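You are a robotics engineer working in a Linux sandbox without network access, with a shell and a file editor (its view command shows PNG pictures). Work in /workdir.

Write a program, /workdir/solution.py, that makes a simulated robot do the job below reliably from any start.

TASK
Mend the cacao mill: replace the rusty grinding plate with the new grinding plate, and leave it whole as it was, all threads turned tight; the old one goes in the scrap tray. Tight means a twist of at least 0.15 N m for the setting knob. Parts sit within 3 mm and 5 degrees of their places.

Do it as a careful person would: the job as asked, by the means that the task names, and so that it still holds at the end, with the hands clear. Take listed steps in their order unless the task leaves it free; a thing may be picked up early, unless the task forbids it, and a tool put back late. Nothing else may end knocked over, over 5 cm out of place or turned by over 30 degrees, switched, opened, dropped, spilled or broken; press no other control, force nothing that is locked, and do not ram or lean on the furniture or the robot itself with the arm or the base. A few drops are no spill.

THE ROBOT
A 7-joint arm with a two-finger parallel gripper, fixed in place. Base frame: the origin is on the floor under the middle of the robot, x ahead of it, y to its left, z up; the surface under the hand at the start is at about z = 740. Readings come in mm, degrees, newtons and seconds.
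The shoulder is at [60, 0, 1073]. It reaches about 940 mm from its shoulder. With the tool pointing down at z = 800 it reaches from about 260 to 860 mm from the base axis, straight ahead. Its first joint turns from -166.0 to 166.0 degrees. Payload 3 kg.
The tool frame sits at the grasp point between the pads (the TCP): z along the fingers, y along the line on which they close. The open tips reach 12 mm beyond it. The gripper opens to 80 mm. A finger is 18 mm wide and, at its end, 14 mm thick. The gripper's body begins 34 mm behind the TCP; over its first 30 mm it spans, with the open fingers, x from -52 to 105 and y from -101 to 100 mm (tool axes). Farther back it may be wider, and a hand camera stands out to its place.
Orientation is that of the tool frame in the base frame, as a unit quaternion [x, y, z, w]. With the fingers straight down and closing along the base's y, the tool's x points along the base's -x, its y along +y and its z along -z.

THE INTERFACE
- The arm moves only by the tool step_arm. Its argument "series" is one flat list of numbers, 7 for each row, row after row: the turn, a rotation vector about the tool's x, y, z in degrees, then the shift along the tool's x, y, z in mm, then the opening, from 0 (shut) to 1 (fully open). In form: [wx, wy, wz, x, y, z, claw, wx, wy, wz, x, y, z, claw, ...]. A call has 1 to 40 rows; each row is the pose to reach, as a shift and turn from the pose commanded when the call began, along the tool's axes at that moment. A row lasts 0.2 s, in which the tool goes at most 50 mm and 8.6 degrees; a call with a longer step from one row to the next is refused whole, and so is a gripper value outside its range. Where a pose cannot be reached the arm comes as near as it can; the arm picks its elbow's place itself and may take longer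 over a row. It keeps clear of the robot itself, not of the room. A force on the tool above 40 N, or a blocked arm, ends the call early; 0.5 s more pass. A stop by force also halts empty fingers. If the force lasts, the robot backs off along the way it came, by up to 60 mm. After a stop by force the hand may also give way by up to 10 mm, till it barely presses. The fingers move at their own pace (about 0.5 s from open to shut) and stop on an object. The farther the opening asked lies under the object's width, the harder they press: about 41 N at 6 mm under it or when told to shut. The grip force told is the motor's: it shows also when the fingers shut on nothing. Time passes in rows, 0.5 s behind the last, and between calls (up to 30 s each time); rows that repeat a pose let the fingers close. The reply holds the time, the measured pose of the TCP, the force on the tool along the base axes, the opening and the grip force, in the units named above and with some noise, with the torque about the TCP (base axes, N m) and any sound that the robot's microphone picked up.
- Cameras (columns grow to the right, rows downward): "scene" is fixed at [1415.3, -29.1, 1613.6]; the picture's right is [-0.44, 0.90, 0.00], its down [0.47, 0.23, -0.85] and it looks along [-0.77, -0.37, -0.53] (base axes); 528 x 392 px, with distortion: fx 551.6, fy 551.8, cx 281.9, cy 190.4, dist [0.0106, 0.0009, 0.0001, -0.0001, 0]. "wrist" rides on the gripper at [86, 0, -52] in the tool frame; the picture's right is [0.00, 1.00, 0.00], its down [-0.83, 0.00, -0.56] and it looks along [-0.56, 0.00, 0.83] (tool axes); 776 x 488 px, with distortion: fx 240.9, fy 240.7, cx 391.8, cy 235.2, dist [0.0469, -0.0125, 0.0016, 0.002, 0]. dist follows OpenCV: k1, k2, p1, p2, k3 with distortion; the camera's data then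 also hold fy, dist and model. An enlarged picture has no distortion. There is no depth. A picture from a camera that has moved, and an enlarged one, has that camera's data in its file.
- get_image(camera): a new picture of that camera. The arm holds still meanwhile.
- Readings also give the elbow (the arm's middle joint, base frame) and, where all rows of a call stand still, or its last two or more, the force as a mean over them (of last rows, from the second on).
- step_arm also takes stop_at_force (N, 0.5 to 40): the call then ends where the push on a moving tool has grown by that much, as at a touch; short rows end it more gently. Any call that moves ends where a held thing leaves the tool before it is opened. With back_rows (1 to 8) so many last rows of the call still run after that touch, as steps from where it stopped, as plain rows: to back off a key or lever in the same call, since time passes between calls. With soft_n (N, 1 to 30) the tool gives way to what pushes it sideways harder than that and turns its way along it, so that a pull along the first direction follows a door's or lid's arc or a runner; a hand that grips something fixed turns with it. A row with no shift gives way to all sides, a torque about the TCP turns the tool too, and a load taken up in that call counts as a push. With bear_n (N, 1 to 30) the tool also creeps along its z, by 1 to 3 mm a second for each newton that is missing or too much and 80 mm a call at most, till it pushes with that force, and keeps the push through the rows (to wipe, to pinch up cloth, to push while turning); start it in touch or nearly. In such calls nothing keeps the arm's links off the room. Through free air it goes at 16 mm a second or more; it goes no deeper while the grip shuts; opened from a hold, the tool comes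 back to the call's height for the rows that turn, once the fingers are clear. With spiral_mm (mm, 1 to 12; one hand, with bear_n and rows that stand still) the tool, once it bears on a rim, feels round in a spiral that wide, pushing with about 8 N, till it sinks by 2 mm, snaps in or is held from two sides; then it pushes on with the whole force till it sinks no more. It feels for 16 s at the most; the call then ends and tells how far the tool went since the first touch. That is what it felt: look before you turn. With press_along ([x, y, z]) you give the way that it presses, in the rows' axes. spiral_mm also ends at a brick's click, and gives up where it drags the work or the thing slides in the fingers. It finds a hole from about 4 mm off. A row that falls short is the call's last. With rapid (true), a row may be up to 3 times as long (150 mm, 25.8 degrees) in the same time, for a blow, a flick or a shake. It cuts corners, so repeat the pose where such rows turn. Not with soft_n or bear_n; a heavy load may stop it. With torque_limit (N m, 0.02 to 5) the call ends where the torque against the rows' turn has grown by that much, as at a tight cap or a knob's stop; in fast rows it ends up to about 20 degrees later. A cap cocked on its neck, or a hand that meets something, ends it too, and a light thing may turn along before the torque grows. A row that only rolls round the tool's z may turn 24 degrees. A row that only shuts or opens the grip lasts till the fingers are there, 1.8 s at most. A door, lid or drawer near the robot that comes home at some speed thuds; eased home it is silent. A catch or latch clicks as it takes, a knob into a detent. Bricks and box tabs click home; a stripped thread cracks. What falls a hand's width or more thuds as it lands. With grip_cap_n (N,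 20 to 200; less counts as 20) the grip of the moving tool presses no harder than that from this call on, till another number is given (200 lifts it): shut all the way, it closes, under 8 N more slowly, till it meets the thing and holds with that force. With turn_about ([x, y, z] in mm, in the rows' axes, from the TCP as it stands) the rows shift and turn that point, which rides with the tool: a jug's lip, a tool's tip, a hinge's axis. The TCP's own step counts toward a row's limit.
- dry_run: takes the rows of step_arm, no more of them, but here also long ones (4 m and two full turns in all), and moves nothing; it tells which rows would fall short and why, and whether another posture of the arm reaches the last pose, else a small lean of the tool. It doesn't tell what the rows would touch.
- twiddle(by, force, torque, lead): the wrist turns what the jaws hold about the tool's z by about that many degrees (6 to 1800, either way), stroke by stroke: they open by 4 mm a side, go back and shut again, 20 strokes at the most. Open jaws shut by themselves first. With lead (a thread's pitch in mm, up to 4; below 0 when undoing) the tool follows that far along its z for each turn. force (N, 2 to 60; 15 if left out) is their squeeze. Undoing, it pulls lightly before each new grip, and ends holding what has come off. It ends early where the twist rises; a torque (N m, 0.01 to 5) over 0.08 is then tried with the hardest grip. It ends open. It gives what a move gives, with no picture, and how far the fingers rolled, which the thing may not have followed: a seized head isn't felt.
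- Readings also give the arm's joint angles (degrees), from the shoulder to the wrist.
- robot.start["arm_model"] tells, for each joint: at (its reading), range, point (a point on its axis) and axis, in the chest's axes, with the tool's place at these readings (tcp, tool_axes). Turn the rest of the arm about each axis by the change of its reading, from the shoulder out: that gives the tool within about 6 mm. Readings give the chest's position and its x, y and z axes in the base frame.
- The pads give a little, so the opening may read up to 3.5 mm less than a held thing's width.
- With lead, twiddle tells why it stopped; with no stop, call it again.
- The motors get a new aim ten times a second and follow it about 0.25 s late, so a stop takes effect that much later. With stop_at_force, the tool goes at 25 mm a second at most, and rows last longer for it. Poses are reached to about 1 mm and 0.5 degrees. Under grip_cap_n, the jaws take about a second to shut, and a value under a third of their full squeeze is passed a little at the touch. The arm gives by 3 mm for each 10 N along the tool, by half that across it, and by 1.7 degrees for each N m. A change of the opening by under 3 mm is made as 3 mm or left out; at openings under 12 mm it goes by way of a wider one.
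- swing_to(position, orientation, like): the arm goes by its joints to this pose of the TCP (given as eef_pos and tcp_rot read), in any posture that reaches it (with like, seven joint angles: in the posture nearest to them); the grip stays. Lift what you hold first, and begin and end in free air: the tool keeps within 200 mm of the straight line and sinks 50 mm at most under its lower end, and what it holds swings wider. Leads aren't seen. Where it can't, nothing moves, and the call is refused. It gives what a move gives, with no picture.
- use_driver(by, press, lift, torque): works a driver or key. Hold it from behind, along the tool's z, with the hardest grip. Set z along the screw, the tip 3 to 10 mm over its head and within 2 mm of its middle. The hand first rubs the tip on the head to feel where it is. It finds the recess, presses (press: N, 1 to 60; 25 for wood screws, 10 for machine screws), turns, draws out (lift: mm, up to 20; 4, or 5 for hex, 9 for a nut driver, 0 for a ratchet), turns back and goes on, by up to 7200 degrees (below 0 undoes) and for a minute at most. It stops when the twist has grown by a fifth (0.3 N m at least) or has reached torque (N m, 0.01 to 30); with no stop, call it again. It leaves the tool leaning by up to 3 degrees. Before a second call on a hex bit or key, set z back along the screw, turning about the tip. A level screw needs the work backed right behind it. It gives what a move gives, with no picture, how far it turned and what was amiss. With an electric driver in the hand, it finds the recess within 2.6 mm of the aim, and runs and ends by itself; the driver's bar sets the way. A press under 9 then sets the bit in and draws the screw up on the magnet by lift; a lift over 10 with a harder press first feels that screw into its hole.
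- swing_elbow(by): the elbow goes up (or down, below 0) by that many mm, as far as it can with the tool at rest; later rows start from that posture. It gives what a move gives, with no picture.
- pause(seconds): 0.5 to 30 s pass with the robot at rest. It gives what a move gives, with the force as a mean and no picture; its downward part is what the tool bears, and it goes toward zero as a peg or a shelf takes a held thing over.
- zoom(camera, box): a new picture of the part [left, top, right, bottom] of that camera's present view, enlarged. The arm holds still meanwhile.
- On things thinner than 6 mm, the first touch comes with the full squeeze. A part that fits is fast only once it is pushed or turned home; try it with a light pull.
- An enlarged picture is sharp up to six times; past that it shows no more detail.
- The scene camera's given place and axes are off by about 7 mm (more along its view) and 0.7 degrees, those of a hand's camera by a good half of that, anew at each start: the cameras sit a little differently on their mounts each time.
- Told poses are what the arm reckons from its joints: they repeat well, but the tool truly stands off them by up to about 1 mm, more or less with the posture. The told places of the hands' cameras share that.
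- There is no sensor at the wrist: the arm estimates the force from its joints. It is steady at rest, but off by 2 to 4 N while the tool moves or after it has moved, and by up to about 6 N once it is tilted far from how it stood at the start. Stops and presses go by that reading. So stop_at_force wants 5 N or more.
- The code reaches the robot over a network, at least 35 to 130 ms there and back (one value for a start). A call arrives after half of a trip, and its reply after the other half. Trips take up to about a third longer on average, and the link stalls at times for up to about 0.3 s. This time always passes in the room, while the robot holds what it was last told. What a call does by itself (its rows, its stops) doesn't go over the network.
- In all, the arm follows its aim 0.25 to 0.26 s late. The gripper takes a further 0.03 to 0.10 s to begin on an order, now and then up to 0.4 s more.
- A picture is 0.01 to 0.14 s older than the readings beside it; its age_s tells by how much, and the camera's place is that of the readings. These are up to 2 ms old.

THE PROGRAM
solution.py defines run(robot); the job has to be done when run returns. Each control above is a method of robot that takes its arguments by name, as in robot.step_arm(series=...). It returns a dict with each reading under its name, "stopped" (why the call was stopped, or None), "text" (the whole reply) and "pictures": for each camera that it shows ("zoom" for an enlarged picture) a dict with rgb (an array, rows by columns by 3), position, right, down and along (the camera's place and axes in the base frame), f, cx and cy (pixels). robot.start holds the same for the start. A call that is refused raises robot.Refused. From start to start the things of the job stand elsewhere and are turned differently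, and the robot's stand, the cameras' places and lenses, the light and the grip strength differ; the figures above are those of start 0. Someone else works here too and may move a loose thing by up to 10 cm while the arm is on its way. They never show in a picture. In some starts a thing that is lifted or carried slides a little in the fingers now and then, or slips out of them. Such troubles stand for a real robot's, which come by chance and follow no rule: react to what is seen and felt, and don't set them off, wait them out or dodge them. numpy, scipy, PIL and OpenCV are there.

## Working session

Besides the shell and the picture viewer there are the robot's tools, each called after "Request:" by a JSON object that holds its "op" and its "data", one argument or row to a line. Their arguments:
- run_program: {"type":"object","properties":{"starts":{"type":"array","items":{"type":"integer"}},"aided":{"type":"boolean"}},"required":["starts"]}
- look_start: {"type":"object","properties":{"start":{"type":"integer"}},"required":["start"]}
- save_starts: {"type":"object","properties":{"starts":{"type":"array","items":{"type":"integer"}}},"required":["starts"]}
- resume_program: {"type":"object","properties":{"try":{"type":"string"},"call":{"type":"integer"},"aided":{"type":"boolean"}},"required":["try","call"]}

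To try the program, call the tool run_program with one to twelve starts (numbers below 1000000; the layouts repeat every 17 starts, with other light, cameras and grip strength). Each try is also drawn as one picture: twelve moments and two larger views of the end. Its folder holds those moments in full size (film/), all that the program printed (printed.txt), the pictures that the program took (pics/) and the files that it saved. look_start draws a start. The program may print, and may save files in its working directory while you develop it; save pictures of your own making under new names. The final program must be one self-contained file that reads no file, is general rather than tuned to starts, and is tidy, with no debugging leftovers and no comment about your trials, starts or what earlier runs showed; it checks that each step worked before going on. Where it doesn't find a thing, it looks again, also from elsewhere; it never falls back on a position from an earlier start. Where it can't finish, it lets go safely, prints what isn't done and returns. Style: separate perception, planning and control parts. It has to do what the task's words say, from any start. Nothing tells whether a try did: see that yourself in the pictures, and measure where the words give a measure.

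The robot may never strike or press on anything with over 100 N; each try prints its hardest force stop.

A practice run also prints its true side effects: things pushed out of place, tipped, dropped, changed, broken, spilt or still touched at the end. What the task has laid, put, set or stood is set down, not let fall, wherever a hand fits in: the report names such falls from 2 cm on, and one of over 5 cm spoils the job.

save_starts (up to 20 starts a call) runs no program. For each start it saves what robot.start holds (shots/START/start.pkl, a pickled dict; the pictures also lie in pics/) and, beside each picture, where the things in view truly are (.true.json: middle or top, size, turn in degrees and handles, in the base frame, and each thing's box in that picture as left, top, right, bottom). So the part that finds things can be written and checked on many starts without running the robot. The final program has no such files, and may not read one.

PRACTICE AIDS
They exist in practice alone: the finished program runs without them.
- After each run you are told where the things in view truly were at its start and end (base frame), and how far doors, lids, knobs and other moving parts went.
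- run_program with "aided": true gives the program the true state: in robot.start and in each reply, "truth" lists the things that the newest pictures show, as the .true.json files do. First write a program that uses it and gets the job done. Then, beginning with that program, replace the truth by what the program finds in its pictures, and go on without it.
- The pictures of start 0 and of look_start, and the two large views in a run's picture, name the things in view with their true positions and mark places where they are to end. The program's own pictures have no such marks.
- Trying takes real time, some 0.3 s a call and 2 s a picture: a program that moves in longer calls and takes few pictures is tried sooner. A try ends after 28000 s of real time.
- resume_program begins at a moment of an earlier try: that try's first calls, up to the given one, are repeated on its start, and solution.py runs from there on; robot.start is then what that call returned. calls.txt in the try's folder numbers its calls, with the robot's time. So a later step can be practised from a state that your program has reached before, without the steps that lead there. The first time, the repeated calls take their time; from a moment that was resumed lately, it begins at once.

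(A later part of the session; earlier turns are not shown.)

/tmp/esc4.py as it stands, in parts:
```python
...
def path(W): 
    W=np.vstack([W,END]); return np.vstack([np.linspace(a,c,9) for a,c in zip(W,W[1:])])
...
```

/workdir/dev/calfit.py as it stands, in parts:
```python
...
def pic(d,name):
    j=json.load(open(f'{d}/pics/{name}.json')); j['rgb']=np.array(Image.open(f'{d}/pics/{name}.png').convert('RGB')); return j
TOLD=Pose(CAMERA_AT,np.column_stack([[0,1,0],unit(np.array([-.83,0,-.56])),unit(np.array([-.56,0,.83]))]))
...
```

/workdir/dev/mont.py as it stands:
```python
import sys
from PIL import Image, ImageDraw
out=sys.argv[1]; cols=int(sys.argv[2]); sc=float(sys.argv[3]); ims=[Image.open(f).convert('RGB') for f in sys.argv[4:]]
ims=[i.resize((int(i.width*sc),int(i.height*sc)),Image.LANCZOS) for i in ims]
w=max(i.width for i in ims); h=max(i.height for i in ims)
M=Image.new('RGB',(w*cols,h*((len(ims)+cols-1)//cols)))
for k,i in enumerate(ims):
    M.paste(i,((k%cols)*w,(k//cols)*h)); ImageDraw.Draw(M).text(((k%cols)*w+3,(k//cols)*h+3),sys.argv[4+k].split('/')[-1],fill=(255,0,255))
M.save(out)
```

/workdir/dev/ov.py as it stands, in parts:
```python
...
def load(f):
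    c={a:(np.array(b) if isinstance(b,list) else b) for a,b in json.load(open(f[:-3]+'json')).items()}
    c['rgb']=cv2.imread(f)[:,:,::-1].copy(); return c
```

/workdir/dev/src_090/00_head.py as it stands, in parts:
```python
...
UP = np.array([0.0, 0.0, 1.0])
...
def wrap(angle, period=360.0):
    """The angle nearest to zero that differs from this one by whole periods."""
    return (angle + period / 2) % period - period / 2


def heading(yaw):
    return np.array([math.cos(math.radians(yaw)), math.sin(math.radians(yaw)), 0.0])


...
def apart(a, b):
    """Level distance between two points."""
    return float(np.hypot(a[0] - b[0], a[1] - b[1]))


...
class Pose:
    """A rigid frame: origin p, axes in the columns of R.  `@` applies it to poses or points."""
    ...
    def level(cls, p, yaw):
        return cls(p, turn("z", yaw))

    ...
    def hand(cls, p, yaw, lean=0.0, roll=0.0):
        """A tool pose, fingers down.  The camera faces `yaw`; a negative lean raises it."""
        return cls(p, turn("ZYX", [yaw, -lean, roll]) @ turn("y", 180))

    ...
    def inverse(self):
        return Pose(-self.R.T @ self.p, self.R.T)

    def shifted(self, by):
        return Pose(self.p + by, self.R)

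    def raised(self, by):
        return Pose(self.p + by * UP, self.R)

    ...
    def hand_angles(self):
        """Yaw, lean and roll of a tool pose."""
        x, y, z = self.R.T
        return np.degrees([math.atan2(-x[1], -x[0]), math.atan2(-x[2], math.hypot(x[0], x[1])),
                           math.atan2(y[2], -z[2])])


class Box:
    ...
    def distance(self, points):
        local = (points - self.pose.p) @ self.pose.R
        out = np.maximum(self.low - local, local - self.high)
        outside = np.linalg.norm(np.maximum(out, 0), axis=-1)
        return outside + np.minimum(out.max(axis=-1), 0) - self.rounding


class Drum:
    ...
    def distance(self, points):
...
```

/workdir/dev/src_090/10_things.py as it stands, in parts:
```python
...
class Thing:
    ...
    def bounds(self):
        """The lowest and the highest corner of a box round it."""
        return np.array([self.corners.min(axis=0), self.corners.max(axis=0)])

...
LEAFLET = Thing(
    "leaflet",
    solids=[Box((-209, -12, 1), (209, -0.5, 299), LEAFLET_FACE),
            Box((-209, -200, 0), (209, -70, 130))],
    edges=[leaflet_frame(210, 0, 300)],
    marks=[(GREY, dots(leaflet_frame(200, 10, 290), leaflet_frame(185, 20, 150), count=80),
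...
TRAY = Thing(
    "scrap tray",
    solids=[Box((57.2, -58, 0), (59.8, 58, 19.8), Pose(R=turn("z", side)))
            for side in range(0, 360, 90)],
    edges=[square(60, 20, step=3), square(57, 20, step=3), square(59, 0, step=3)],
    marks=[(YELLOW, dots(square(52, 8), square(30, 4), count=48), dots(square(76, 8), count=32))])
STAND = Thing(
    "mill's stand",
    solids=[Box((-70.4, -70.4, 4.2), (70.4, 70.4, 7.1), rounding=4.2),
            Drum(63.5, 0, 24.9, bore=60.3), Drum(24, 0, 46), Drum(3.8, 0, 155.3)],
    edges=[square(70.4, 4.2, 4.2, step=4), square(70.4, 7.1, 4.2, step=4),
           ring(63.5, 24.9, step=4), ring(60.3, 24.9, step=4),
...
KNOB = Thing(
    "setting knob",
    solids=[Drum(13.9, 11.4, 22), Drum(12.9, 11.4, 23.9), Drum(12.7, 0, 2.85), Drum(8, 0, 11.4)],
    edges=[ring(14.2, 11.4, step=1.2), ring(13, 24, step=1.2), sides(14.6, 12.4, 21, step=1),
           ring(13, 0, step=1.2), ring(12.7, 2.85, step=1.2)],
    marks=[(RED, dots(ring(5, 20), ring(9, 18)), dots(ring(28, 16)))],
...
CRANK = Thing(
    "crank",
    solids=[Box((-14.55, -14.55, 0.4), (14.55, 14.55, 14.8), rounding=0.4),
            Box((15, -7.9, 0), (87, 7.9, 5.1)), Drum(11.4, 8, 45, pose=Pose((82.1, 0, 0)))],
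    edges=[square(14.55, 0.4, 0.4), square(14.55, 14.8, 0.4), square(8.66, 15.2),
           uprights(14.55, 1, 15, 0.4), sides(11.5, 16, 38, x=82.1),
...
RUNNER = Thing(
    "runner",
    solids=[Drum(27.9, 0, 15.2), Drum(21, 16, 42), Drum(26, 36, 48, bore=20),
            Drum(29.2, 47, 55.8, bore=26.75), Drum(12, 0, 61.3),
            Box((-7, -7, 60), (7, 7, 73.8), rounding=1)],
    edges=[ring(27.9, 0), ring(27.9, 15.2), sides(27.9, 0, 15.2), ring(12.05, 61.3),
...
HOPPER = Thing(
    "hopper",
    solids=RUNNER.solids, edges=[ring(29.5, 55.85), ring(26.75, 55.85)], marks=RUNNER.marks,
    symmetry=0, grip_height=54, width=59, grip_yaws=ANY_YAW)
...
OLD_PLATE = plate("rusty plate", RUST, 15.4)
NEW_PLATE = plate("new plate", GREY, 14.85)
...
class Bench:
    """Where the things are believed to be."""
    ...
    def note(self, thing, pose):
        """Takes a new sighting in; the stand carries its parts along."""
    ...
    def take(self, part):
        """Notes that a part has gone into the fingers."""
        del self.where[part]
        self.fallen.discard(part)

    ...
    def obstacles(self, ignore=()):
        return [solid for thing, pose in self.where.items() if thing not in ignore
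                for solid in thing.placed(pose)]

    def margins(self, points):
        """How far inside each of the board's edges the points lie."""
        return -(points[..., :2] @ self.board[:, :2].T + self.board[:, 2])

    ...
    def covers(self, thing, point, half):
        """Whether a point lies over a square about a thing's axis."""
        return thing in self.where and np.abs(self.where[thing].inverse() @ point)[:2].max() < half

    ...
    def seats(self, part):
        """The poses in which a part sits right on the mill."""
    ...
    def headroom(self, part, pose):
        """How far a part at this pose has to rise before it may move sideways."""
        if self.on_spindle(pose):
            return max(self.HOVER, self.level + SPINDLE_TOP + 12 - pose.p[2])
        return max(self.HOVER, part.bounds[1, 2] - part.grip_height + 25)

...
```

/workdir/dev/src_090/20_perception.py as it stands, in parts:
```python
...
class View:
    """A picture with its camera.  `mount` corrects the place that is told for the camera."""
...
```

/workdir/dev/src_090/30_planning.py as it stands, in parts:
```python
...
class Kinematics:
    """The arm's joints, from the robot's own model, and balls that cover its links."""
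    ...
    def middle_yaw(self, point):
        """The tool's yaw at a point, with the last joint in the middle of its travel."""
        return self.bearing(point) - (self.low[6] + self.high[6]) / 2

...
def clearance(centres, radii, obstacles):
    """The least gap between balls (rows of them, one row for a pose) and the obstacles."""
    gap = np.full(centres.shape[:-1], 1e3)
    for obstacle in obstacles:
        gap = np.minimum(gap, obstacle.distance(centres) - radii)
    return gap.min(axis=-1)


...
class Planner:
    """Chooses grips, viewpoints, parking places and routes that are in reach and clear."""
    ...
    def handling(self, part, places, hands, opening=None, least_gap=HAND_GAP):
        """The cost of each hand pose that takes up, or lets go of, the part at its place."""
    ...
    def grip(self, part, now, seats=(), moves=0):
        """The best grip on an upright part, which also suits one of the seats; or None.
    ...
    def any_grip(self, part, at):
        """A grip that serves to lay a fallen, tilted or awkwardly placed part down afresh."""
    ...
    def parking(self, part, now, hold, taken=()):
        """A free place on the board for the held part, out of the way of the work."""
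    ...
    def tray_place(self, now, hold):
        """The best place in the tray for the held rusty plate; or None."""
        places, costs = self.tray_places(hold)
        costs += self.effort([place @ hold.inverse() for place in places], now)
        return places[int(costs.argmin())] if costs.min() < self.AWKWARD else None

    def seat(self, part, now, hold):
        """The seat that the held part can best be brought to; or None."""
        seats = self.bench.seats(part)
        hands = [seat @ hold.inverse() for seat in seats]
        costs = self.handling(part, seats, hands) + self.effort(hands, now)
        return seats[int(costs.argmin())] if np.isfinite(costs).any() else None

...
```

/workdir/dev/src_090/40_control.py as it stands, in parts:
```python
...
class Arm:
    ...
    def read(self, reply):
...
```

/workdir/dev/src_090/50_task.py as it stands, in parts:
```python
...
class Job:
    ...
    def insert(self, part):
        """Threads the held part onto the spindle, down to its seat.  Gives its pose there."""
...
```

```bash
cd /workdir; P=runs/090_start669/pics; python dev/mont.py /tmp/m.png 3 0.5 $P/228_zoom.png $P/247_zoom.png $P/252_zoom.png $P/271_zoom.png $P/289_zoom.png $P/297_zoom.png
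```

```text
(no output)
```

View /tmp/m.png

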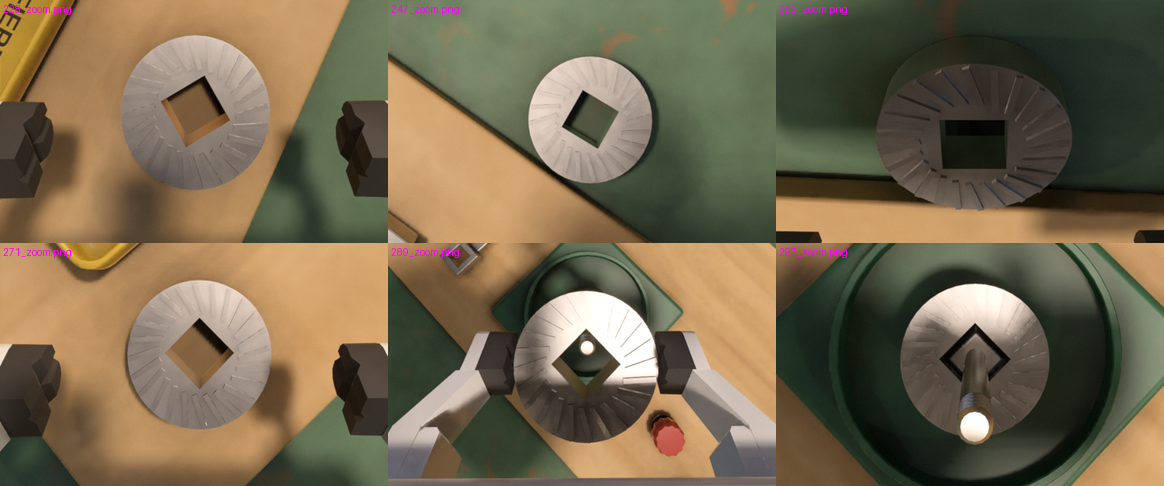

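Request:
{"op": "run_program", "data": {
  "starts": [674,675,676,677,678,679,680,681,682,683,684,685]
}}

```text
start 674: the program ran to its end; ended at 843 s after 385 calls; force stops 0; side effects: none; picture: runs/091_start674/film.png
truly, at the start (base frame, mm): grinding plate middle [469.0, -568.0, 760.0], turned -136.0 degrees; mill runner middle [705.0, -467.0, 851.0], turned -180.0 degrees; copper hopper middle [705.0, -467.0, 850.0], turned -180.0 degrees; mill crank middle [665.0, -467.0, 898.0], turned -180.0 degrees; setting knob middle [705.0, -467.0, 905.0], turned -180.0 degrees; rusty grinding plate middle [705.0, -467.0, 806.0], turned -180.0 degrees; scrap top [425.0, -427.0, 756.0], turned -180.0 degrees; scrap tray middle [425.0, -427.0, 762.0], turned -180.0 degrees
truly, at the end (base frame, mm): grinding plate middle [705.0, -468.0, 806.0], turned -91.0 degrees; mill runner middle [704.0, -468.0, 851.0], turned 180.0 degrees; copper hopper middle [705.0, -468.0, 850.0], turned 180.0 degrees; mill crank middle [665.0, -466.0, 899.0], turned 178.0 degrees; setting knob middle [705.0, -468.0, 904.0], turned 148.0 degrees; rusty grinding plate middle [442.0, -428.0, 764.0], turned 110.0 degrees; scrap top [425.0, -427.0, 756.0], turned -180.0 degrees; cacao mill stand middle [705.0, -468.0, 830.0], turned 179.0 degrees; cacao mill work board middle [705.0, -427.0, 746.0], turned -180.0 degrees; scrap tray middle [425.0, -427.0, 762.0], turned -180.0 degrees
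Done: find the mill, the tray and the new plate
Done: unscrew the setting knob
Done: take off the crank
Done: take off the runner and hopper
Done: put the rusty plate in the scrap tray
Done: fit the new plate
Done: fit the runner and hopper
Done: fit the crank
Done: screw the setting knob tight
Done: see that the rusty plate is still in the tray

start 675: the program ran to its end; ended at 1048 s after 487 calls; force stops 1, the hardest at 40 N; side effects: none; picture: runs/091_start675/film.png
truly, at the start (base frame, mm): grinding plate middle [136.0, 629.0, 760.0], turned 111.0 degrees; mill runner middle [8.0, 723.0, 851.0], turned -45.0 degrees; copper hopper middle [8.0, 723.0, 850.0], turned -45.0 degrees; mill crank middle [37.0, 694.0, 898.0], turned -45.0 degrees; setting knob middle [8.0, 723.0, 905.0], turned -45.0 degrees; rusty grinding plate middle [8.0, 723.0, 806.0], turned -45.0 degrees; scrap top [178.0, 496.0, 756.0], turned -45.0 degrees; scrap tray middle [178.0, 496.0, 762.0], turned -45.0 degrees; cacao mill stand middle [8.0, 723.0, 830.0], turned -45.0 degrees; cacao mill work board middle [-20.0, 694.0, 746.0], turned -45.0 degrees
truly, at the end (base frame, mm): grinding plate middle [9.0, 723.0, 806.0], turned 135.0 degrees; mill runner middle [9.0, 723.0, 851.0], turned -42.0 degrees; copper hopper middle [9.0, 723.0, 850.0], turned -42.0 degrees; mill crank middle [37.0, 695.0, 899.0], turned -45.0 degrees; setting knob middle [9.0, 723.0, 904.0], turned -116.0 degrees; rusty grinding plate middle [183.0, 490.0, 764.0], turned -59.0 degrees; scrap top [183.0, 491.0, 756.0], turned -45.0 degrees; cacao mill stand middle [9.0, 723.0, 830.0], turned -45.0 degrees; cacao mill work board middle [-20.0, 694.0, 746.0], turned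 -45.0 degrees
Done: find the mill, the tray and the new plate
Done: unscrew the setting knob
Setback: the crank slipped out of the fingers
Setback: the crank slipped out of the fingers
Done: take off the crank
Done: take off the runner and hopper
Setback: the rusty plate slipped out of the fingers
Done: put the rusty plate in the scrap tray
Setback: the new plate slipped out of the fingers
Done: fit the new plate
Done: fit the runner and hopper
Done: fit the crank
Done: screw the setting knob tight
Done: see that the rusty plate is still in the tray

start 676: the program ran to its end; ended at 924 s after 425 calls; force stops 0; side effects: none; picture: runs/091_start676/film.png
truly, at the start (base frame, mm): grinding plate middle [438.0, -428.0, 760.0], turned -122.0 degrees; mill runner middle [605.0, -467.0, 851.0], turned -180.0 degrees; copper hopper middle [605.0, -467.0, 850.0], turned 180.0 degrees; mill crank middle [565.0, -467.0, 898.0], turned 180.0 degrees; setting knob middle [605.0, -467.0, 905.0], turned -180.0 degrees; rusty grinding plate middle [605.0, -467.0, 806.0], turned 180.0 degrees; scrap top [415.0, -580.0, 756.0], turned -151.0 degrees
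truly, at the end (base frame, mm): grinding plate middle [605.0, -467.0, 806.0], turned -90.0 degrees; mill runner middle [604.0, -467.0, 851.0], turned -178.0 degrees; copper hopper middle [604.0, -467.0, 850.0], turned -178.0 degrees; mill crank middle [565.0, -467.0, 899.0], turned -180.0 degrees; setting knob middle [605.0, -467.0, 904.0], turned 117.0 degrees; rusty grinding plate middle [400.0, -588.0, 764.0], turned -10.0 degrees; scrap top [415.0, -580.0, 756.0], turned -151.0 degrees; cacao mill stand middle [605.0, -467.0, 830.0], turned -180.0 degrees; cacao mill work board middle [605.0, -427.0, 746.0], turned 180.0 degrees; scrap tray middle [415.0, -580.0, 762.0], turned -151.0 degrees
Done: find the mill, the tray and the new plate
Done: unscrew the setting knob
Done: take off the crank
Done: take off the runner and hopper
Done: put the rusty plate in the scrap tray
Done: fit the new plate
Done: fit the runner and hopper
Setback: the crank slipped out of the fingers
Setback: the crank slipped out of the fingers
Done: fit the crank
Done: screw the setting knob tight
Done: see that the rusty plate is still in the tray

start 677: the program ran to its end; ended at 847 s after 377 calls; force stops 0; side effects: none; picture: runs/091_start677/film.png
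truly, at the start (base frame, mm): grinding plate middle [766.0, -83.0, 757.0], turned 50.0 degrees; mill runner middle [758.0, 98.0, 851.0], turned -135.0 degrees; copper hopper middle [758.0, 98.0, 850.0], turned -135.0 degrees; mill crank middle [730.0, 69.0, 898.0], turned -135.0 degrees; setting knob middle [758.0, 98.0, 905.0], turned -135.0 degrees; rusty grinding plate middle [758.0, 98.0, 806.0], turned -135.0 degrees; scrap top [532.0, -72.0, 756.0], turned -135.0 degrees; scrap tray middle [532.0, -72.0, 762.0], turned -135.0 degrees
truly, at the end (base frame, mm): grinding plate middle [758.0, 97.0, 806.0], turned 45.0 degrees; mill runner middle [758.0, 97.0, 851.0], turned -133.0 degrees; copper hopper middle [757.0, 96.0, 850.0], turned -134.0 degrees; mill crank middle [730.0, 69.0, 899.0], turned -136.0 degrees; setting knob middle [758.0, 97.0, 904.0], turned 166.0 degrees; rusty grinding plate middle [543.0, -61.0, 764.0], turned 180.0 degrees; scrap top [532.0, -72.0, 756.0], turned -135.0 degrees; cacao mill stand middle [758.0, 97.0, 830.0], turned -135.0 degrees; cacao mill work board middle [730.0, 126.0, 746.0], turned -135.0 degrees; leaflet middle [884.0, -184.0, 873.0], turned -131.0 degrees; scrap tray middle [532.0, -72.0, 762.0], turned -135.0 degrees
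Done: find the mill, the tray and the new plate
Done: unscrew the setting knob
Done: take off the crank
Done: take off the runner and hopper
Done: put the rusty plate in the scrap tray
Done: fit the new plate
Done: fit the runner and hopper
Done: fit the crank
Done: screw the setting knob tight
Done: see that the rusty plate is still in the tray

start 678: the program ran to its end; ended at 431 s after 173 calls; force stops 0; side effects: none; picture: runs/091_start678/film.png
truly, at the start (base frame, mm): grinding plate middle [570.0, -486.0, 760.0], turned 84.0 degrees; mill runner middle [705.0, -467.0, 851.0], turned 180.0 degrees; copper hopper middle [705.0, -467.0, 850.0], turned -180.0 degrees; mill crank middle [665.0, -467.0, 898.0], turned 180.0 degrees; setting knob middle [705.0, -467.0, 905.0], turned -180.0 degrees; rusty grinding plate middle [705.0, -467.0, 806.0], turned 180.0 degrees; scrap top [425.0, -427.0, 756.0], turned -180.0 degrees; scrap tray middle [425.0, -427.0, 762.0], turned -180.0 degrees; folded teal t-shirt middle [132.0, -413.0, 771.0], turned -179.0 degrees
truly, at the end (base frame, mm): grinding plate middle [570.0, -486.0, 760.0], turned 84.0 degrees; mill runner middle [706.0, -468.0, 851.0], turned -180.0 degrees; copper hopper middle [706.0, -468.0, 850.0], turned -180.0 degrees; mill crank middle [705.0, -327.0, 775.0], turned -180.0 degrees; setting knob middle [566.0, -368.0, 764.0], turned 32.0 degrees; rusty grinding plate middle [705.0, -467.0, 806.0], turned -180.0 degrees; scrap top [425.0, -427.0, 756.0], turned -180.0 degrees; cacao mill stand middle [705.0, -467.0, 830.0], turned -180.0 degrees; cacao mill work board middle [705.0, -427.0, 746.0], turned -180.0 degrees; leaflet middle [651.0, -744.0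, 873.0], turned 175.0 degrees; scrap tray middle [425.0, -427.0, 762.0], turned -180.0 degrees
Done: find the mill, the tray and the new plate
Done: unscrew the setting knob
Done: take off the crank
Setback: no free place for the runner
Setback: no free place for the runner
Setback: no free place for the runner
Setback: no free place for the runner
Setback: no free place for the runner
Setback: no free place for the runner
Setback: no free place for the runner
Setback: no free place for the runner
Stopped: too many setbacks
Not done: take off the runner and hopper; put the rusty plate in the scrap tray; fit the new plate; fit the runner and hopper; fit the crank; screw the setting knob tight; see that the rusty plate is still in the tray

start 679: the program ran to its end; ended at 862 s after 401 calls; force stops 0; side effects: none; picture: runs/091_start679/film.png
truly, at the start (base frame, mm): grinding plate middle [783.0, -74.0, 760.0], turned -179.0 degrees; mill runner middle [829.0, 98.0, 851.0], turned -135.0 degrees; copper hopper middle [829.0, 98.0, 850.0], turned -135.0 degrees; mill crank middle [800.0, 69.0, 898.0], turned -135.0 degrees; setting knob middle [829.0, 98.0, 905.0], turned -135.0 degrees; rusty grinding plate middle [829.0, 98.0, 806.0], turned -135.0 degrees; scrap top [602.0, -72.0, 756.0], turned -135.0 degrees; scrap tray middle [602.0, -72.0, 762.0], turned -135.0 degrees
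truly, at the end (base frame, mm): grinding plate middle [829.0, 97.0, 806.0], turned -135.0 degrees; mill runner middle [829.0, 97.0, 851.0], turned -134.0 degrees; copper hopper middle [829.0, 97.0, 850.0], turned -135.0 degrees; mill crank middle [801.0, 70.0, 899.0], turned -136.0 degrees; setting knob middle [829.0, 98.0, 904.0], turned -180.0 degrees; rusty grinding plate middle [614.0, -62.0, 764.0], turned 170.0 degrees; scrap top [603.0, -72.0, 756.0], turned -135.0 degrees; cacao mill stand middle [829.0, 98.0, 830.0], turned -135.0 degrees; cacao mill work board middle [800.0, 126.0, 746.0], turned -135.0 degrees; leaflet middle [977.0, -164.0, 873.0], turned -123.0 degrees; scrap tray middle [603.0, -72.0, 762.0], turned -135.0 degrees
Done: find the mill, the tray and the new plate
Done: unscrew the setting knob
Done: take off the crank
Done: take off the runner and hopper
Done: put the rusty plate in the scrap tray
Done: fit the new plate
Done: fit the runner and hopper
Done: fit the crank
Done: screw the setting knob tight
Done: see that the rusty plate is still in the tray

start 680: the program ran to its end; ended at 852 s after 384 calls; force stops 0; side effects: none; picture: runs/091_start680/film.png
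truly, at the start (base frame, mm): grinding plate middle [469.0, -557.0, 760.0], turned -30.0 degrees; mill runner middle [605.0, -467.0, 851.0], turned 180.0 degrees; copper hopper middle [605.0, -467.0, 850.0], turned 180.0 degrees; mill crank middle [565.0, -467.0, 898.0], turned 180.0 degrees; setting knob middle [605.0, -467.0, 905.0], turned -180.0 degrees; rusty grinding plate middle [605.0, -467.0, 806.0], turned 180.0 degrees; scrap top [325.0, -427.0, 756.0], turned -180.0 degrees; scrap tray middle [325.0, -427.0, 762.0], turned -180.0 degrees
truly, at the end (base frame, mm): grinding plate middle [604.0, -467.0, 806.0], turned 0.0 degrees; mill runner middle [605.0, -467.0, 851.0], turned -179.0 degrees; copper hopper middle [605.0, -467.0, 850.0], turned -179.0 degrees; mill crank middle [566.0, -467.0, 899.0], turned 179.0 degrees; setting knob middle [605.0, -467.0, 904.0], turned 93.0 degrees; rusty grinding plate middle [340.0, -427.0, 764.0], turned 130.0 degrees; scrap top [325.0, -427.0, 756.0], turned -180.0 degrees; cacao mill stand middle [605.0, -467.0, 830.0], turned -180.0 degrees; cacao mill work board middle [605.0, -427.0, 746.0], turned 180.0 degrees; scrap tray middle [325.0, -427.0, 762.0], turned -180.0 degrees
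Done: find the mill, the tray and the new plate
Done: unscrew the setting knob
Done: take off the crank
Done: take off the runner and hopper
Done: put the rusty plate in the scrap tray
Done: fit the new plate
Done: fit the runner and hopper
Done: fit the crank
Done: screw the setting knob tight
Done: see that the rusty plate is still in the tray

start 681: the program ran to its end; ended at 981 s after 456 calls; force stops 0; side effects: none; picture: runs/091_start681/film.png
truly, at the start (base frame, mm): grinding plate middle [638.0, 185.0, 755.0], turned -44.0 degrees; mill runner middle [783.0, 95.0, 851.0], turned 90.0 degrees; copper hopper middle [783.0, 95.0, 850.0], turned 90.0 degrees; mill crank middle [783.0, 135.0, 898.0], turned 90.0 degrees; setting knob middle [783.0, 95.0, 905.0], turned 90.0 degrees; rusty grinding plate middle [783.0, 95.0, 806.0], turned 90.0 degrees; scrap top [823.0, 375.0, 756.0], turned 90.0 degrees; leaflet middle [469.0, 210.0, 873.0], turned 91.0 degrees
truly, at the end (base frame, mm): grinding plate middle [784.0, 95.0, 806.0], turned 0.0 degrees; mill runner middle [783.0, 96.0, 851.0], turned 92.0 degrees; copper hopper middle [783.0, 96.0, 850.0], turned 92.0 degrees; mill crank middle [783.0, 135.0, 899.0], turned 90.0 degrees; setting knob middle [783.0, 95.0, 904.0], turned 75.0 degrees; rusty grinding plate middle [809.0, 376.0, 764.0], turned -160.0 degrees; scrap top [823.0, 375.0, 756.0], turned 90.0 degrees; cacao mill stand middle [783.0, 95.0, 830.0], turned 90.0 degrees; cacao mill work board middle [823.0, 95.0, 746.0], turned 90.0 degrees; leaflet middle [469.0, 210.0, 873.0], turned 91.0 degrees
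Done: find the mill, the tray and the new plate
Done: unscrew the setting knob
Done: take off the crank
Done: take off the runner and hopper
Setback: the rusty plate needs a new grip to reach the tray
Done: put the rusty plate in the scrap tray
Setback: the new plate slipped out of the fingers
Done: fit the new plate
Done: fit the runner and hopper
Done: fit the crank
Done: screw the setting knob tight
Done: see that the rusty plate is still in the tray

start 682: the program ran to its end; ended at 831 s after 357 calls; force stops 0; side effects: none; picture: runs/091_start682/film.png
truly, at the start (base frame, mm): grinding plate middle [706.0, 236.0, 760.0], turned -25.0 degrees; mill runner middle [645.0, 369.0, 851.0], turned -45.0 degrees; copper hopper middle [645.0, 369.0, 850.0], turned -45.0 degrees; mill crank middle [673.0, 341.0, 898.0], turned -45.0 degrees; setting knob middle [645.0, 369.0, 905.0], turned -45.0 degrees; rusty grinding plate middle [645.0, 369.0, 806.0], turned -45.0 degrees; scrap top [815.0, 143.0, 756.0], turned -45.0 degrees
truly, at the end (base frame, mm): grinding plate middle [645.0, 369.0, 806.0], turned 45.0 degrees; mill runner middle [644.0, 369.0, 851.0], turned -43.0 degrees; copper hopper middle [643.0, 368.0, 850.0], turned -43.0 degrees; mill crank middle [672.0, 341.0, 899.0], turned -45.0 degrees; setting knob middle [645.0, 369.0, 904.0], turned 66.0 degrees; rusty grinding plate middle [803.0, 131.0, 764.0], turned -110.0 degrees; scrap top [815.0, 143.0, 756.0], turned -45.0 degrees; cacao mill stand middle [645.0, 369.0, 830.0], turned -45.0 degrees; cacao mill work board middle [617.0, 341.0, 746.0], turned -45.0 degrees; leaflet middle [861.0, 552.0, 873.0], turned -38.0 degrees
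Done: find the mill, the tray and the new plate
Done: unscrew the setting knob
Done: take off the crank
Done: take off the runner and hopper
Done: put the rusty plate in the scrap tray
Done: fit the new plate
Done: fit the runner and hopper
Done: fit the crank
Done: screw the setting knob tight
Done: see that the rusty plate is still in the tray

start 683: the program ran to its end; ended at 827 s after 362 calls; force stops 0; side effects: none; picture: runs/091_start683/film.png
truly, at the start (base frame, mm): grinding plate middle [693.0, 25.0, 760.0], turned 136.0 degrees; mill runner middle [793.0, 133.0, 851.0], turned -135.0 degrees; copper hopper middle [793.0, 133.0, 850.0], turned -135.0 degrees; mill crank middle [765.0, 105.0, 898.0], turned -135.0 degrees; setting knob middle [793.0, 133.0, 905.0], turned -135.0 degrees; rusty grinding plate middle [793.0, 133.0, 806.0], turned -135.0 degrees; scrap top [567.0, -37.0, 756.0], turned -135.0 degrees
truly, at the end (base frame, mm): grinding plate middle [794.0, 132.0, 806.0], turned 135.0 degrees; mill runner middle [793.0, 132.0, 851.0], turned -133.0 degrees; copper hopper middle [793.0, 132.0, 850.0], turned -133.0 degrees; mill crank middle [766.0, 104.0, 899.0], turned -135.0 degrees; setting knob middle [793.0, 133.0, 904.0], turned -102.0 degrees; rusty grinding plate middle [578.0, -26.0, 764.0], turned 170.0 degrees; scrap top [567.0, -37.0, 756.0], turned -135.0 degrees; cacao mill stand middle [793.0, 133.0, 830.0], turned -135.0 degrees; cacao mill work board middle [765.0, 161.0, 746.0], turned -135.0 degrees; leaflet middle [899.0, -109.0, 873.0], turned -136.0 degrees; scrap tray middle [567.0, -37.0, 762.0], turned -135.0 degrees
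Done: find the mill, the tray and the new plate
Done: unscrew the setting knob
Done: take off the crank
Done: take off the runner and hopper
Done: put the rusty plate in the scrap tray
Done: fit the new plate
Done: fit the runner and hopper
Done: fit the crank
Done: screw the setting knob tight
Done: see that the rusty plate is still in the tray

start 684: the program ran to its end; ended at 933 s after 450 calls; force stops 0; side effects: none; picture: runs/091_start684/film.png
truly, at the start (base frame, mm): grinding plate middle [668.0, 47.0, 760.0], turned 168.0 degrees; mill runner middle [793.0, 133.0, 851.0], turned -135.0 degrees; copper hopper middle [793.0, 133.0, 850.0], turned -135.0 degrees; mill crank middle [765.0, 105.0, 898.0], turned -135.0 degrees; setting knob middle [793.0, 133.0, 905.0], turned -135.0 degrees; rusty grinding plate middle [793.0, 133.0, 806.0], turned -135.0 degrees; scrap top [726.0, -101.0, 756.0], turned 172.0 degrees
truly, at the end (base frame, mm): grinding plate middle [794.0, 134.0, 806.0], turned 135.0 degrees; mill runner middle [793.0, 134.0, 851.0], turned -133.0 degrees; copper hopper middle [793.0, 134.0, 850.0], turned -137.0 degrees; mill crank middle [766.0, 106.0, 899.0], turned -135.0 degrees; setting knob middle [793.0, 133.0, 904.0], turned 167.0 degrees; rusty grinding plate middle [728.0, -85.0, 764.0], turned -140.0 degrees; scrap top [726.0, -101.0, 756.0], turned 172.0 degrees; cacao mill stand middle [793.0, 133.0, 830.0], turned -135.0 degrees; cacao mill work board middle [765.0, 161.0, 746.0], turned -135.0 degrees; scrap tray middle [726.0, -101.0, 762.0], turned 172.0 degrees
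Done: find the mill, the tray and the new plate
Done: unscrew the setting knob
Done: take off the crank
Done: take off the runner and hopper
Done: put the rusty plate in the scrap tray
Done: fit the new plate
Setback: the runner slipped out of the fingers
Done: fit the runner and hopper
Done: fit the crank
Done: screw the setting knob tight
Done: see that the rusty plate is still in the tray

start 685: the program ran to its end; ended at 884 s after 411 calls; force stops 0; side effects: none; picture: runs/091_start685/film.png
truly, at the start (base frame, mm): grinding plate middle [650.0, 492.0, 758.0], turned 13.0 degrees; mill runner middle [517.0, 655.0, 851.0], turned -90.0 degrees; copper hopper middle [517.0, 655.0, 850.0], turned -90.0 degrees; mill crank middle [517.0, 615.0, 898.0], turned -90.0 degrees; setting knob middle [517.0, 655.0, 905.0], turned -90.0 degrees; rusty grinding plate middle [517.0, 655.0, 806.0], turned -90.0 degrees; scrap top [477.0, 375.0, 756.0], turned -90.0 degrees; folded teal t-shirt middle [463.0, 82.0, 771.0], turned -89.0 degrees; folded white t-shirt middle [461.0, 85.0, 750.0], turned -91.0 degrees
truly, at the end (base frame, mm): grinding plate middle [517.0, 654.0, 806.0], turned 88.0 degrees; mill runner middle [516.0, 654.0, 851.0], turned -92.0 degrees; copper hopper middle [517.0, 654.0, 850.0], turned -92.0 degrees; mill crank middle [514.0, 615.0, 899.0], turned -94.0 degrees; setting knob middle [517.0, 654.0, 904.0], turned -114.0 degrees; rusty grinding plate middle [477.0, 392.0, 764.0], turned -170.0 degrees; scrap top [477.0, 375.0, 756.0], turned -90.0 degrees; cacao mill stand middle [517.0, 654.0, 830.0], turned -93.0 degrees; cacao mill work board middle [477.0, 655.0, 746.0], turned -90.0 degrees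; scrap tray middle [477.0, 375.0, 762.0], turned -90.0 degrees
Done: find the mill, the tray and the new plate
Done: unscrew the setting knob
Done: take off the crank
Done: take off the runner and hopper
Done: put the rusty plate in the scrap tray
Done: fit the new plate
Done: fit the runner and hopper
Done: fit the crank
Done: screw the setting knob tight
Done: see that the rusty plate is still in the tray
```

```bash
cd /workdir; sed -n 135,173p runs/091_start678/calls.txt | tr '\n' ';'; python - <<'E'
import sys; sys.path.insert(0,'/workdir/dev')
from calfit import *
d='/workdir/runs/091_start678'
print()
for f in sorted(glob.glob(d+'/pics/*.json')):
    n=f.split('/')[-1][:-5]
    if (int(n[:3])<=36 or int(n[:3])>=125) and 'scene' not in n:
        T=View(pic(d,n)).camera@TOLD.inverse(); print(n,T.p.round(),T.hand_angles.round(),end=' | ')
E
```

```text
135 368.3 s step_arm;136 370.2 s step_arm;137 371.8 s step_arm;138 373.1 s step_arm;139 374.8 s step_arm;140 376.6 s step_arm;141 376.8 s zoom;142 384.2 s step_arm;143 384.4 s zoom;144 387.7 s step_arm;145 389.9 s step_arm;146 391.4 s step_arm;147 392.4 s step_arm;148 393.5 s step_arm;149 394.6 s step_arm;150 395.6 s step_arm;151 396.8 s step_arm;152 396.9 s zoom;153 398.2 s step_arm;154 399.2 s step_arm;155 400.3 s step_arm;156 401.3 s step_arm;157 402.4 s step_arm;158 404.1 s step_arm;159 408.1 s step_arm;160 408.3 s zoom;161 409.9 s step_arm;162 411.0 s step_arm;163 412.1 s step_arm;164 413.2 s step_arm;165 414.3 s step_arm;166 415.3 s step_arm;167 416.4 s step_arm;168 417.4 s step_arm;169 424.5 s step_arm;170 425.6 s step_arm;171 427.3 s step_arm;172 428.9 s step_arm;173 431.4 s step_arm;
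000_wrist [ 318. -288. 1153.] [-0.  0.  0.] | 004_wrist [ 680. -426. 1110.] [-75.   0.   0.] | 005_zoom [ 680. -426. 1110.] [-75.   0.   0.] | 009_wrist [ 539. -560.  876.] [-150.  -40.    0.] | 010_zoom [ 539. -560.  876.] [-150.  -40.    0.] | 013_wrist [ 707. -472.  980.] [-75.  15.   0.] | 014_zoom [ 707. -472.  980.] [-75.  15.   0.] | 016_wrist [ 713. -464.  980.] [-0. 15.  0.] | 017_zoom [ 713. -464.  980.] [-0. 15.  0.] | 020_wrist [ 704. -398.  969.] [90.  0. -0.] | 021_zoom [ 704. -398.  969.] [90.  0. -0.] | 025_wrist [ 683. -425. 1109.] [-60.   0.   0.] | 026_wrist [ 683. -425. 1109.] [-60.   0.   0.] | 028_zoom [ 683. -425. 1109.] [-60.   0.   0.] | 029_wrist [ 683. -425. 1109.] [-60.   0.   0.] | 031_zoom [ 683. -425. 1109.] [-60.   0.   0.] | 032_zoom [ 683. -425. 1109.] [-60.   0.   0.] | 033_zoom [ 683. -425. 1109.] [-60.   0.   0.] | 034_wrist [ 683. -425. 1109.] [-60.   0.   0.] | 035_zoom [ 683. -425. 1109.] [-60.   0.   0.] | 130_zoom [ 706. -467.  973.] [99.  0.  0.] | 132_wrist [ 568. -366.  819.] [144.   0.   0.] | 133_zoom [ 568. -366.  819.] [144.   0.   0.] | 140_zoom [ 567. -367.  819.] [144.   0.  -0.] | 143_zoom [ 706. -466.  936.] [ 0.  0. -0.] | 148_zoom [ 706. -466.  893.] [-0.  0. -0.] | 155_zoom [ 707. -466.  937.] [ 0.  0. -0.] | 157_wrist [ 747. -326.  822.] [ 0. -3. -0.] | 158_zoom [ 747. -326.  823.] [ 0. -3. -0.] | 166_zoom [ 746. -326.  823.] [ 0. -3. -0.] | 168_zoom [ 704. -466.  997.] [-0. 10. -0.] | 178_zoom [ 707. -466.  893.] [-0. 10. -0.] | 186_zoom [ 708. -466.  997.] [ 0. 10.  0.] | 
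```

View /workdir/runs/091_start678/film.png

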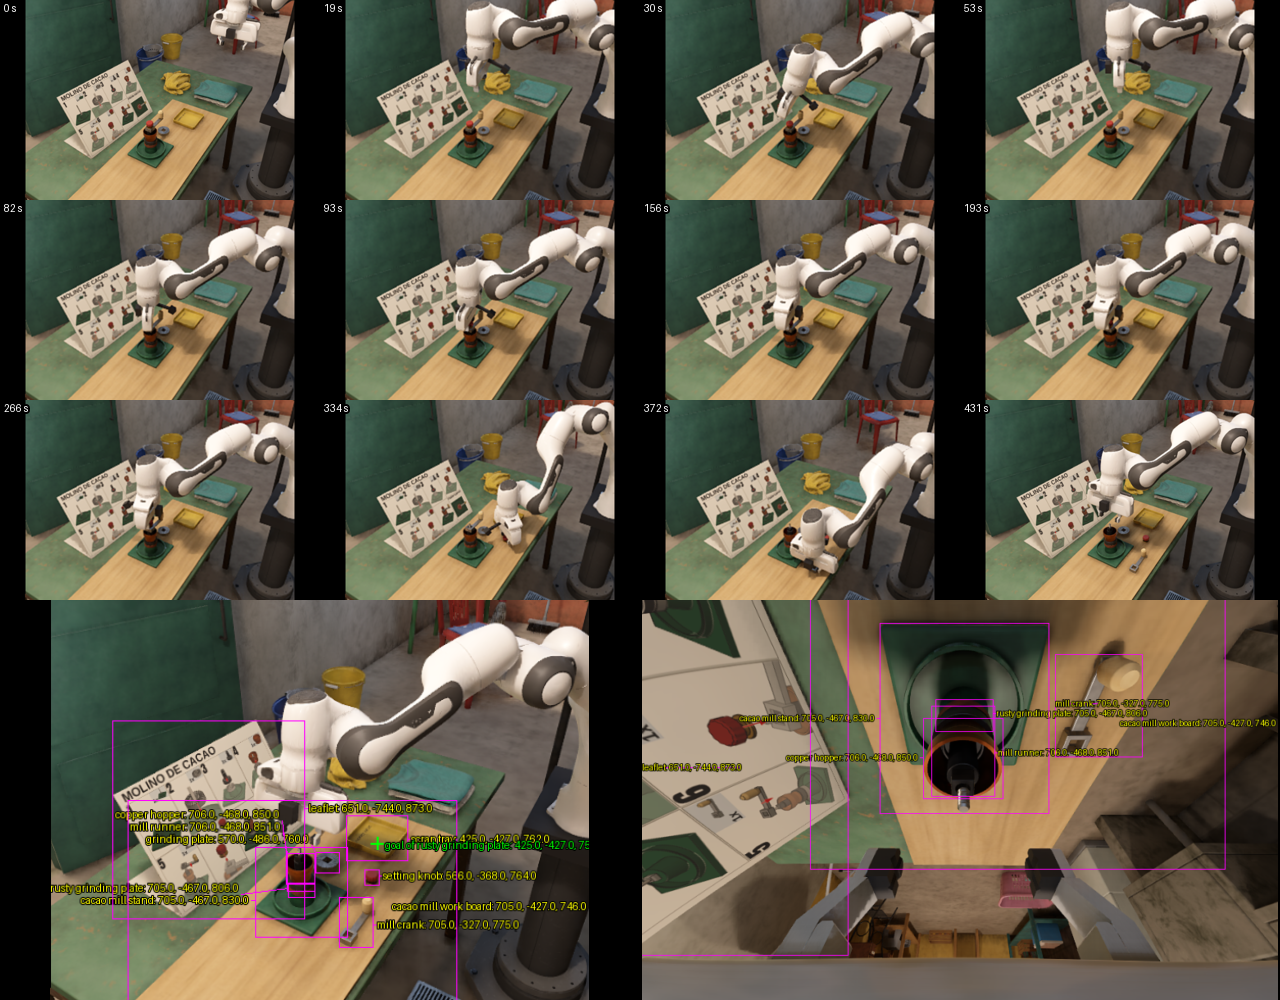

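```bash
cd /workdir; cat > dev/parkmc.py <<'E'
"""how often the parking plan runs into a dead end, with noise and with things moved about"""
import os; os.environ['OMP_NUM_THREADS']='1'; os.environ['OPENBLAS_NUM_THREADS']='1'
import sys,glob; sys.path.insert(0,'/workdir/dev')
SRC=os.environ.get('SRC','src')
for f in sorted(glob.glob(f'/workdir/dev/{SRC}/[0-3]*.py')): exec(compile(open(f).read(),f,'exec'))
import pickle,time
from multiprocessing import Pool
BY={t.name:t for t in (KNOB,CRANK,RUNNER,OLD_PLATE,NEW_PLATE,TRAY,STAND,LEAFLET,HOPPER)}
D=pickle.load(open('/workdir/dev/layouts.pkl','rb'))
MOVE=float(os.environ.get('MOVE',0)); N=int(os.environ.get('N',4))
def one(a):
    lay,seed=a; r=np.random.default_rng(1000*lay+seed); d,st,e=D[lay]; K=Kinematics(st)
    b=Bench(); b.where={BY[n]:Pose(*P) for n,P in e['where'].items()}; b.board=e['board'].copy(); b.level=e['level']; pl=Planner(K,b); S=b.where[STAND]
    b.board[:,2]+=r.normal(0,3,4)
    for th in (TRAY,NEW_PLATE): b.where[th]=b.where[th].shifted(np.r_[r.normal(0,1.5,2),0])
    if MOVE:
        th=(TRAY,NEW_PLATE)[r.integers(2)]; R=th.bounds[1,1]*(1.3 if th is TRAY else 1)
        for _ in range(100):
            p=b.where[th].shifted(r.uniform(30,MOVE)*heading(r.uniform(0,360)))
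            if b.margins(p.p).min()>th.bounds[1,1] and min(o.distance(p.p[None]+5*UP)[0] for o in b.obstacles((th,)))>R+10 and not b.covers(TRAY if th is NEW_PLATE else STAND,p.p,60): b.where[th]=Pose.level(np.r_[p.p[:2],b.level],p.yaw); break
    b.crank_turn=wrap(b.where[CRANK].yaw-S.yaw)
    n=b.board[np.argmax(b.board[:,:2]@(S.p-b.where[LEAFLET].p)[:2])]
    now=Pose(e['p'],e['R']); hold=Pose(*e['held'][1:]); now=Pose.hand(now.p,K.middle_yaw(now.p)+r.uniform(80,100))
    cost=lambda part,at,hand: pl.handling(part,[at],[hand])[0]
    C={}; stage=''; t=time.process_time()
    try:
        for part in (KNOB,CRANK,RUNNER):
            stage='park '+part.name
            if part is not KNOB:
                at=b.where[part]; g=pl.grip(part,now); hold=g.inverse()@at; b.take(part); now=g.raised(b.headroom(part,at))
            p=pl.parking(part,now,hold); now=p@hold.inverse(); C['p'+part.name[-4:]]=cost(part,p,now)
            fp=np.array(part.footprint); feet=p@(fp*(1,1,0))
            C['gap'+part.name[-4:]]=clearance(feet+5*UP,fp[:,2],b.obstacles()); C['edge'+part.name[-4:]]=(b.margins(feet).min(-1)-fp[:,2]).min(); C['r'+part.name[-4:]]=apart(p.p,K.shoulder)
            b.note(part,p)
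            if part is KNOB: C['front']=-(p.p[:2]@n[:2]+n[2])
        stage='old'; at=b.where[OLD_PLATE]; g=pl.grip(OLD_PLATE,now); C['old']=cost(OLD_PLATE,at,g); hold=g.inverse()@at; b.take(OLD_PLATE); C['relay']=0
        p=pl.tray_place(g,hold)
        if p is None:
            stage='old relay'; C['relay']+=1; at=pl.parking(OLD_PLATE,g,hold); b.note(OLD_PLATE,at); g=pl.any_grip(OLD_PLATE,at); hold=g.inverse()@at; b.take(OLD_PLATE); p=pl.tray_place(g,hold)
        b.note(OLD_PLATE,p); now=p@hold.inverse()
        for part in (NEW_PLATE,RUNNER,CRANK,KNOB):
            stage='fit '+part.name; at=b.where[part]; g=pl.grip(part,now,b.seats(part)); laid=[]
            while g is None and len(laid)<4:
                g=pl.any_grip(part,at); hold=g.inverse()@at; b.take(part); at=pl.parking(part,g,hold,laid); b.note(part,at); laid.append(at); C['relay']+=1
                g=pl.grip(part,now,b.seats(part),len(laid))
            C['f'+part.name[-4:]]=cost(part,at,g); hold=g.inverse()@at; b.take(part); s=pl.seat(part,g,hold); now=s@hold.inverse(); b.note(part,s)
        stage=''
    except Exception as x: stage+=' '+type(x).__name__
    return lay,stage,C
if __name__=='__main__':
    lays=[int(a) for a in sys.argv[1:]] or sorted(D)
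    R=Pool(2).map(one,[(l,s) for l in lays for s in range(N)],1)
    for l in lays:
        rs=[r for r in R if r[0]==l]; lo=lambda k:min([r[2][k] for r in rs if k in r[2]],default=np.nan); hi=lambda k:max([r[2][k] for r in rs if k in r[2]],default=np.nan)
        print('%2d front %3.0f | knob c%4.1f | crank g%3.0f e%3.0f r%3.0f c%4.1f | runner g%3.0f e%3.0f r%3.0f c%4.1f | old %4.1f new %4.1f relay %.1f'%(l,lo('front'),hi('pknob'),lo('gaprank'),lo('edgerank'),hi('rrank'),hi('prank'),lo('gapnner'),lo('edgenner'),hi('rnner'),hi('pnner'),hi('old'),hi('flate'),np.mean([r[2].get('relay',0) for r in rs])),[r[1] for r in rs if r[1]])
    print('dead ends',sum(bool(r[1]) for r in R),'of',len(R))
E
time N=6 python dev/parkmc.py; time SRC=src_082 N=6 python dev/parkmc.py 11 15 16 0 13
```

```text
 0 front 102 | knob c 1.5 | crank g 51 e 40 r741 c 0.5 | runner g 35 e 18 r585 c 0.5 | old  0.7 new  1.1 relay 0.0 []
 1 front 162 | knob c 0.5 | crank g 71 e 41 r693 c 0.5 | runner g 49 e 70 r779 c 0.6 | old  0.7 new  1.8 relay 2.0 []
 2 front 158 | knob c 0.5 | crank g 74 e 47 r687 c 0.5 | runner g 56 e 42 r571 c 0.5 | old  0.6 new  1.9 relay 0.0 []
 3 front  89 | knob c 1.0 | crank g 47 e 30 r760 c 0.8 | runner g 34 e 17 r604 c 0.5 | old  0.7 new  1.7 relay 0.0 []
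 4 front 189 | knob c 0.9 | crank g 58 e 30 r760 c 0.7 | runner g 64 e 51 r433 c 1.7 | old  0.7 new  1.8 relay 0.0 []
 5 front 105 | knob c 1.3 | crank g 64 e 22 r755 c 0.7 | runner g 29 e 22 r675 c 1.5 | old  0.7 new  1.9 relay 1.0 []
 6 front 230 | knob c 0.7 | crank g 46 e 41 r699 c 0.9 | runner g 39 e 17 r768 c 0.5 | old  0.7 new  3.0 relay 0.0 []
 7 front 156 | knob c 0.5 | crank g 58 e 50 r672 c 0.5 | runner g 59 e 44 r759 c 0.5 | old  0.7 new  7.0 relay 1.0 []
 8 front 151 | knob c 0.6 | crank g 52 e 42 r728 c 0.7 | runner g 46 e 44 r767 c 0.8 | old  0.6 new  0.7 relay 0.0 []
 9 front 116 | knob c 1.8 | crank g 47 e 37 r752 c 0.8 | runner g 36 e 28 r599 c 0.5 | old  0.7 new  0.8 relay 0.0 []
10 front 139 | knob c 0.5 | crank g 50 e 39 r657 c 0.6 | runner g 56 e 49 r766 c 0.5 | old  0.7 new  2.5 relay 0.0 []
11 front 120 | knob c 2.1 | crank g 44 e 21 r759 c 1.7 | runner g 27 e 30 r618 c 1.2 | old  0.7 new  1.3 relay 0.0 []
12 front 103 | knob c 1.4 | crank g 44 e 32 r690 c 2.0 | runner g 41 e 52 r778 c 2.2 | old  0.7 new  2.6 relay 0.0 []
13 front 201 | knob c 0.9 | crank g 51 e 40 r741 c 0.5 | runner g 64 e 41 r431 c 1.8 | old  0.7 new  1.2 relay 0.0 []
14 front 114 | knob c 2.2 | crank g 51 e 37 r733 c 0.5 | runner g 36 e 28 r556 c 0.5 | old  0.7 new  1.3 relay 1.0 []
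15 front 103 | knob c 1.3 | crank g 64 e 21 r751 c 0.7 | runner g 22 e 17 r822 c 1.4 | old  0.7 new  1.9 relay 0.0 []
16 front 116 | knob c 1.9 | crank g 46 e 30 r754 c 0.9 | runner g 33 e 15 r624 c 0.5 | old  0.7 new  1.8 relay 0.0 []
dead ends 0 of 102
11 front  60 | knob c 0.7 | crank g 44 e 24 r750 c 0.9 | runner g 35 e 30 r670 c 0.5 | old  0.7 new  2.4 relay 0.0 []
15 front  63 | knob c 0.7 | crank g 64 e 21 r751 c 0.7 | runner g 24 e 15 r658 c 1.9 | old  0.7 new  3.7 relay 0.0 []
16 front  55 | knob c 0.7 | crank g 46 e 30 r754 c 0.9 | runner g 23 e 49 r644 c 0.6 | old  0.7 new  1.8 relay 0.0 []
 0 front  61 | knob c 0.5 | crank g 45 e 31 r574 c 0.9 | runner g 35 e 18 r670 c 0.5 | old  0.7 new  1.1 relay 0.0 []
13 front  61 | knob c 0.5 | crank g 44 e 40 r585 c 1.0 | runner g 89 e 41 r501 c 0.6 | old  0.7 new  1.9 relay 0.0 []
dead ends 0 of 30
real	1m49.984s
user	3m32.009s
sys	0m3.481s

real	0m20.142s
user	0m37.189s
sys	0m0.659s
```

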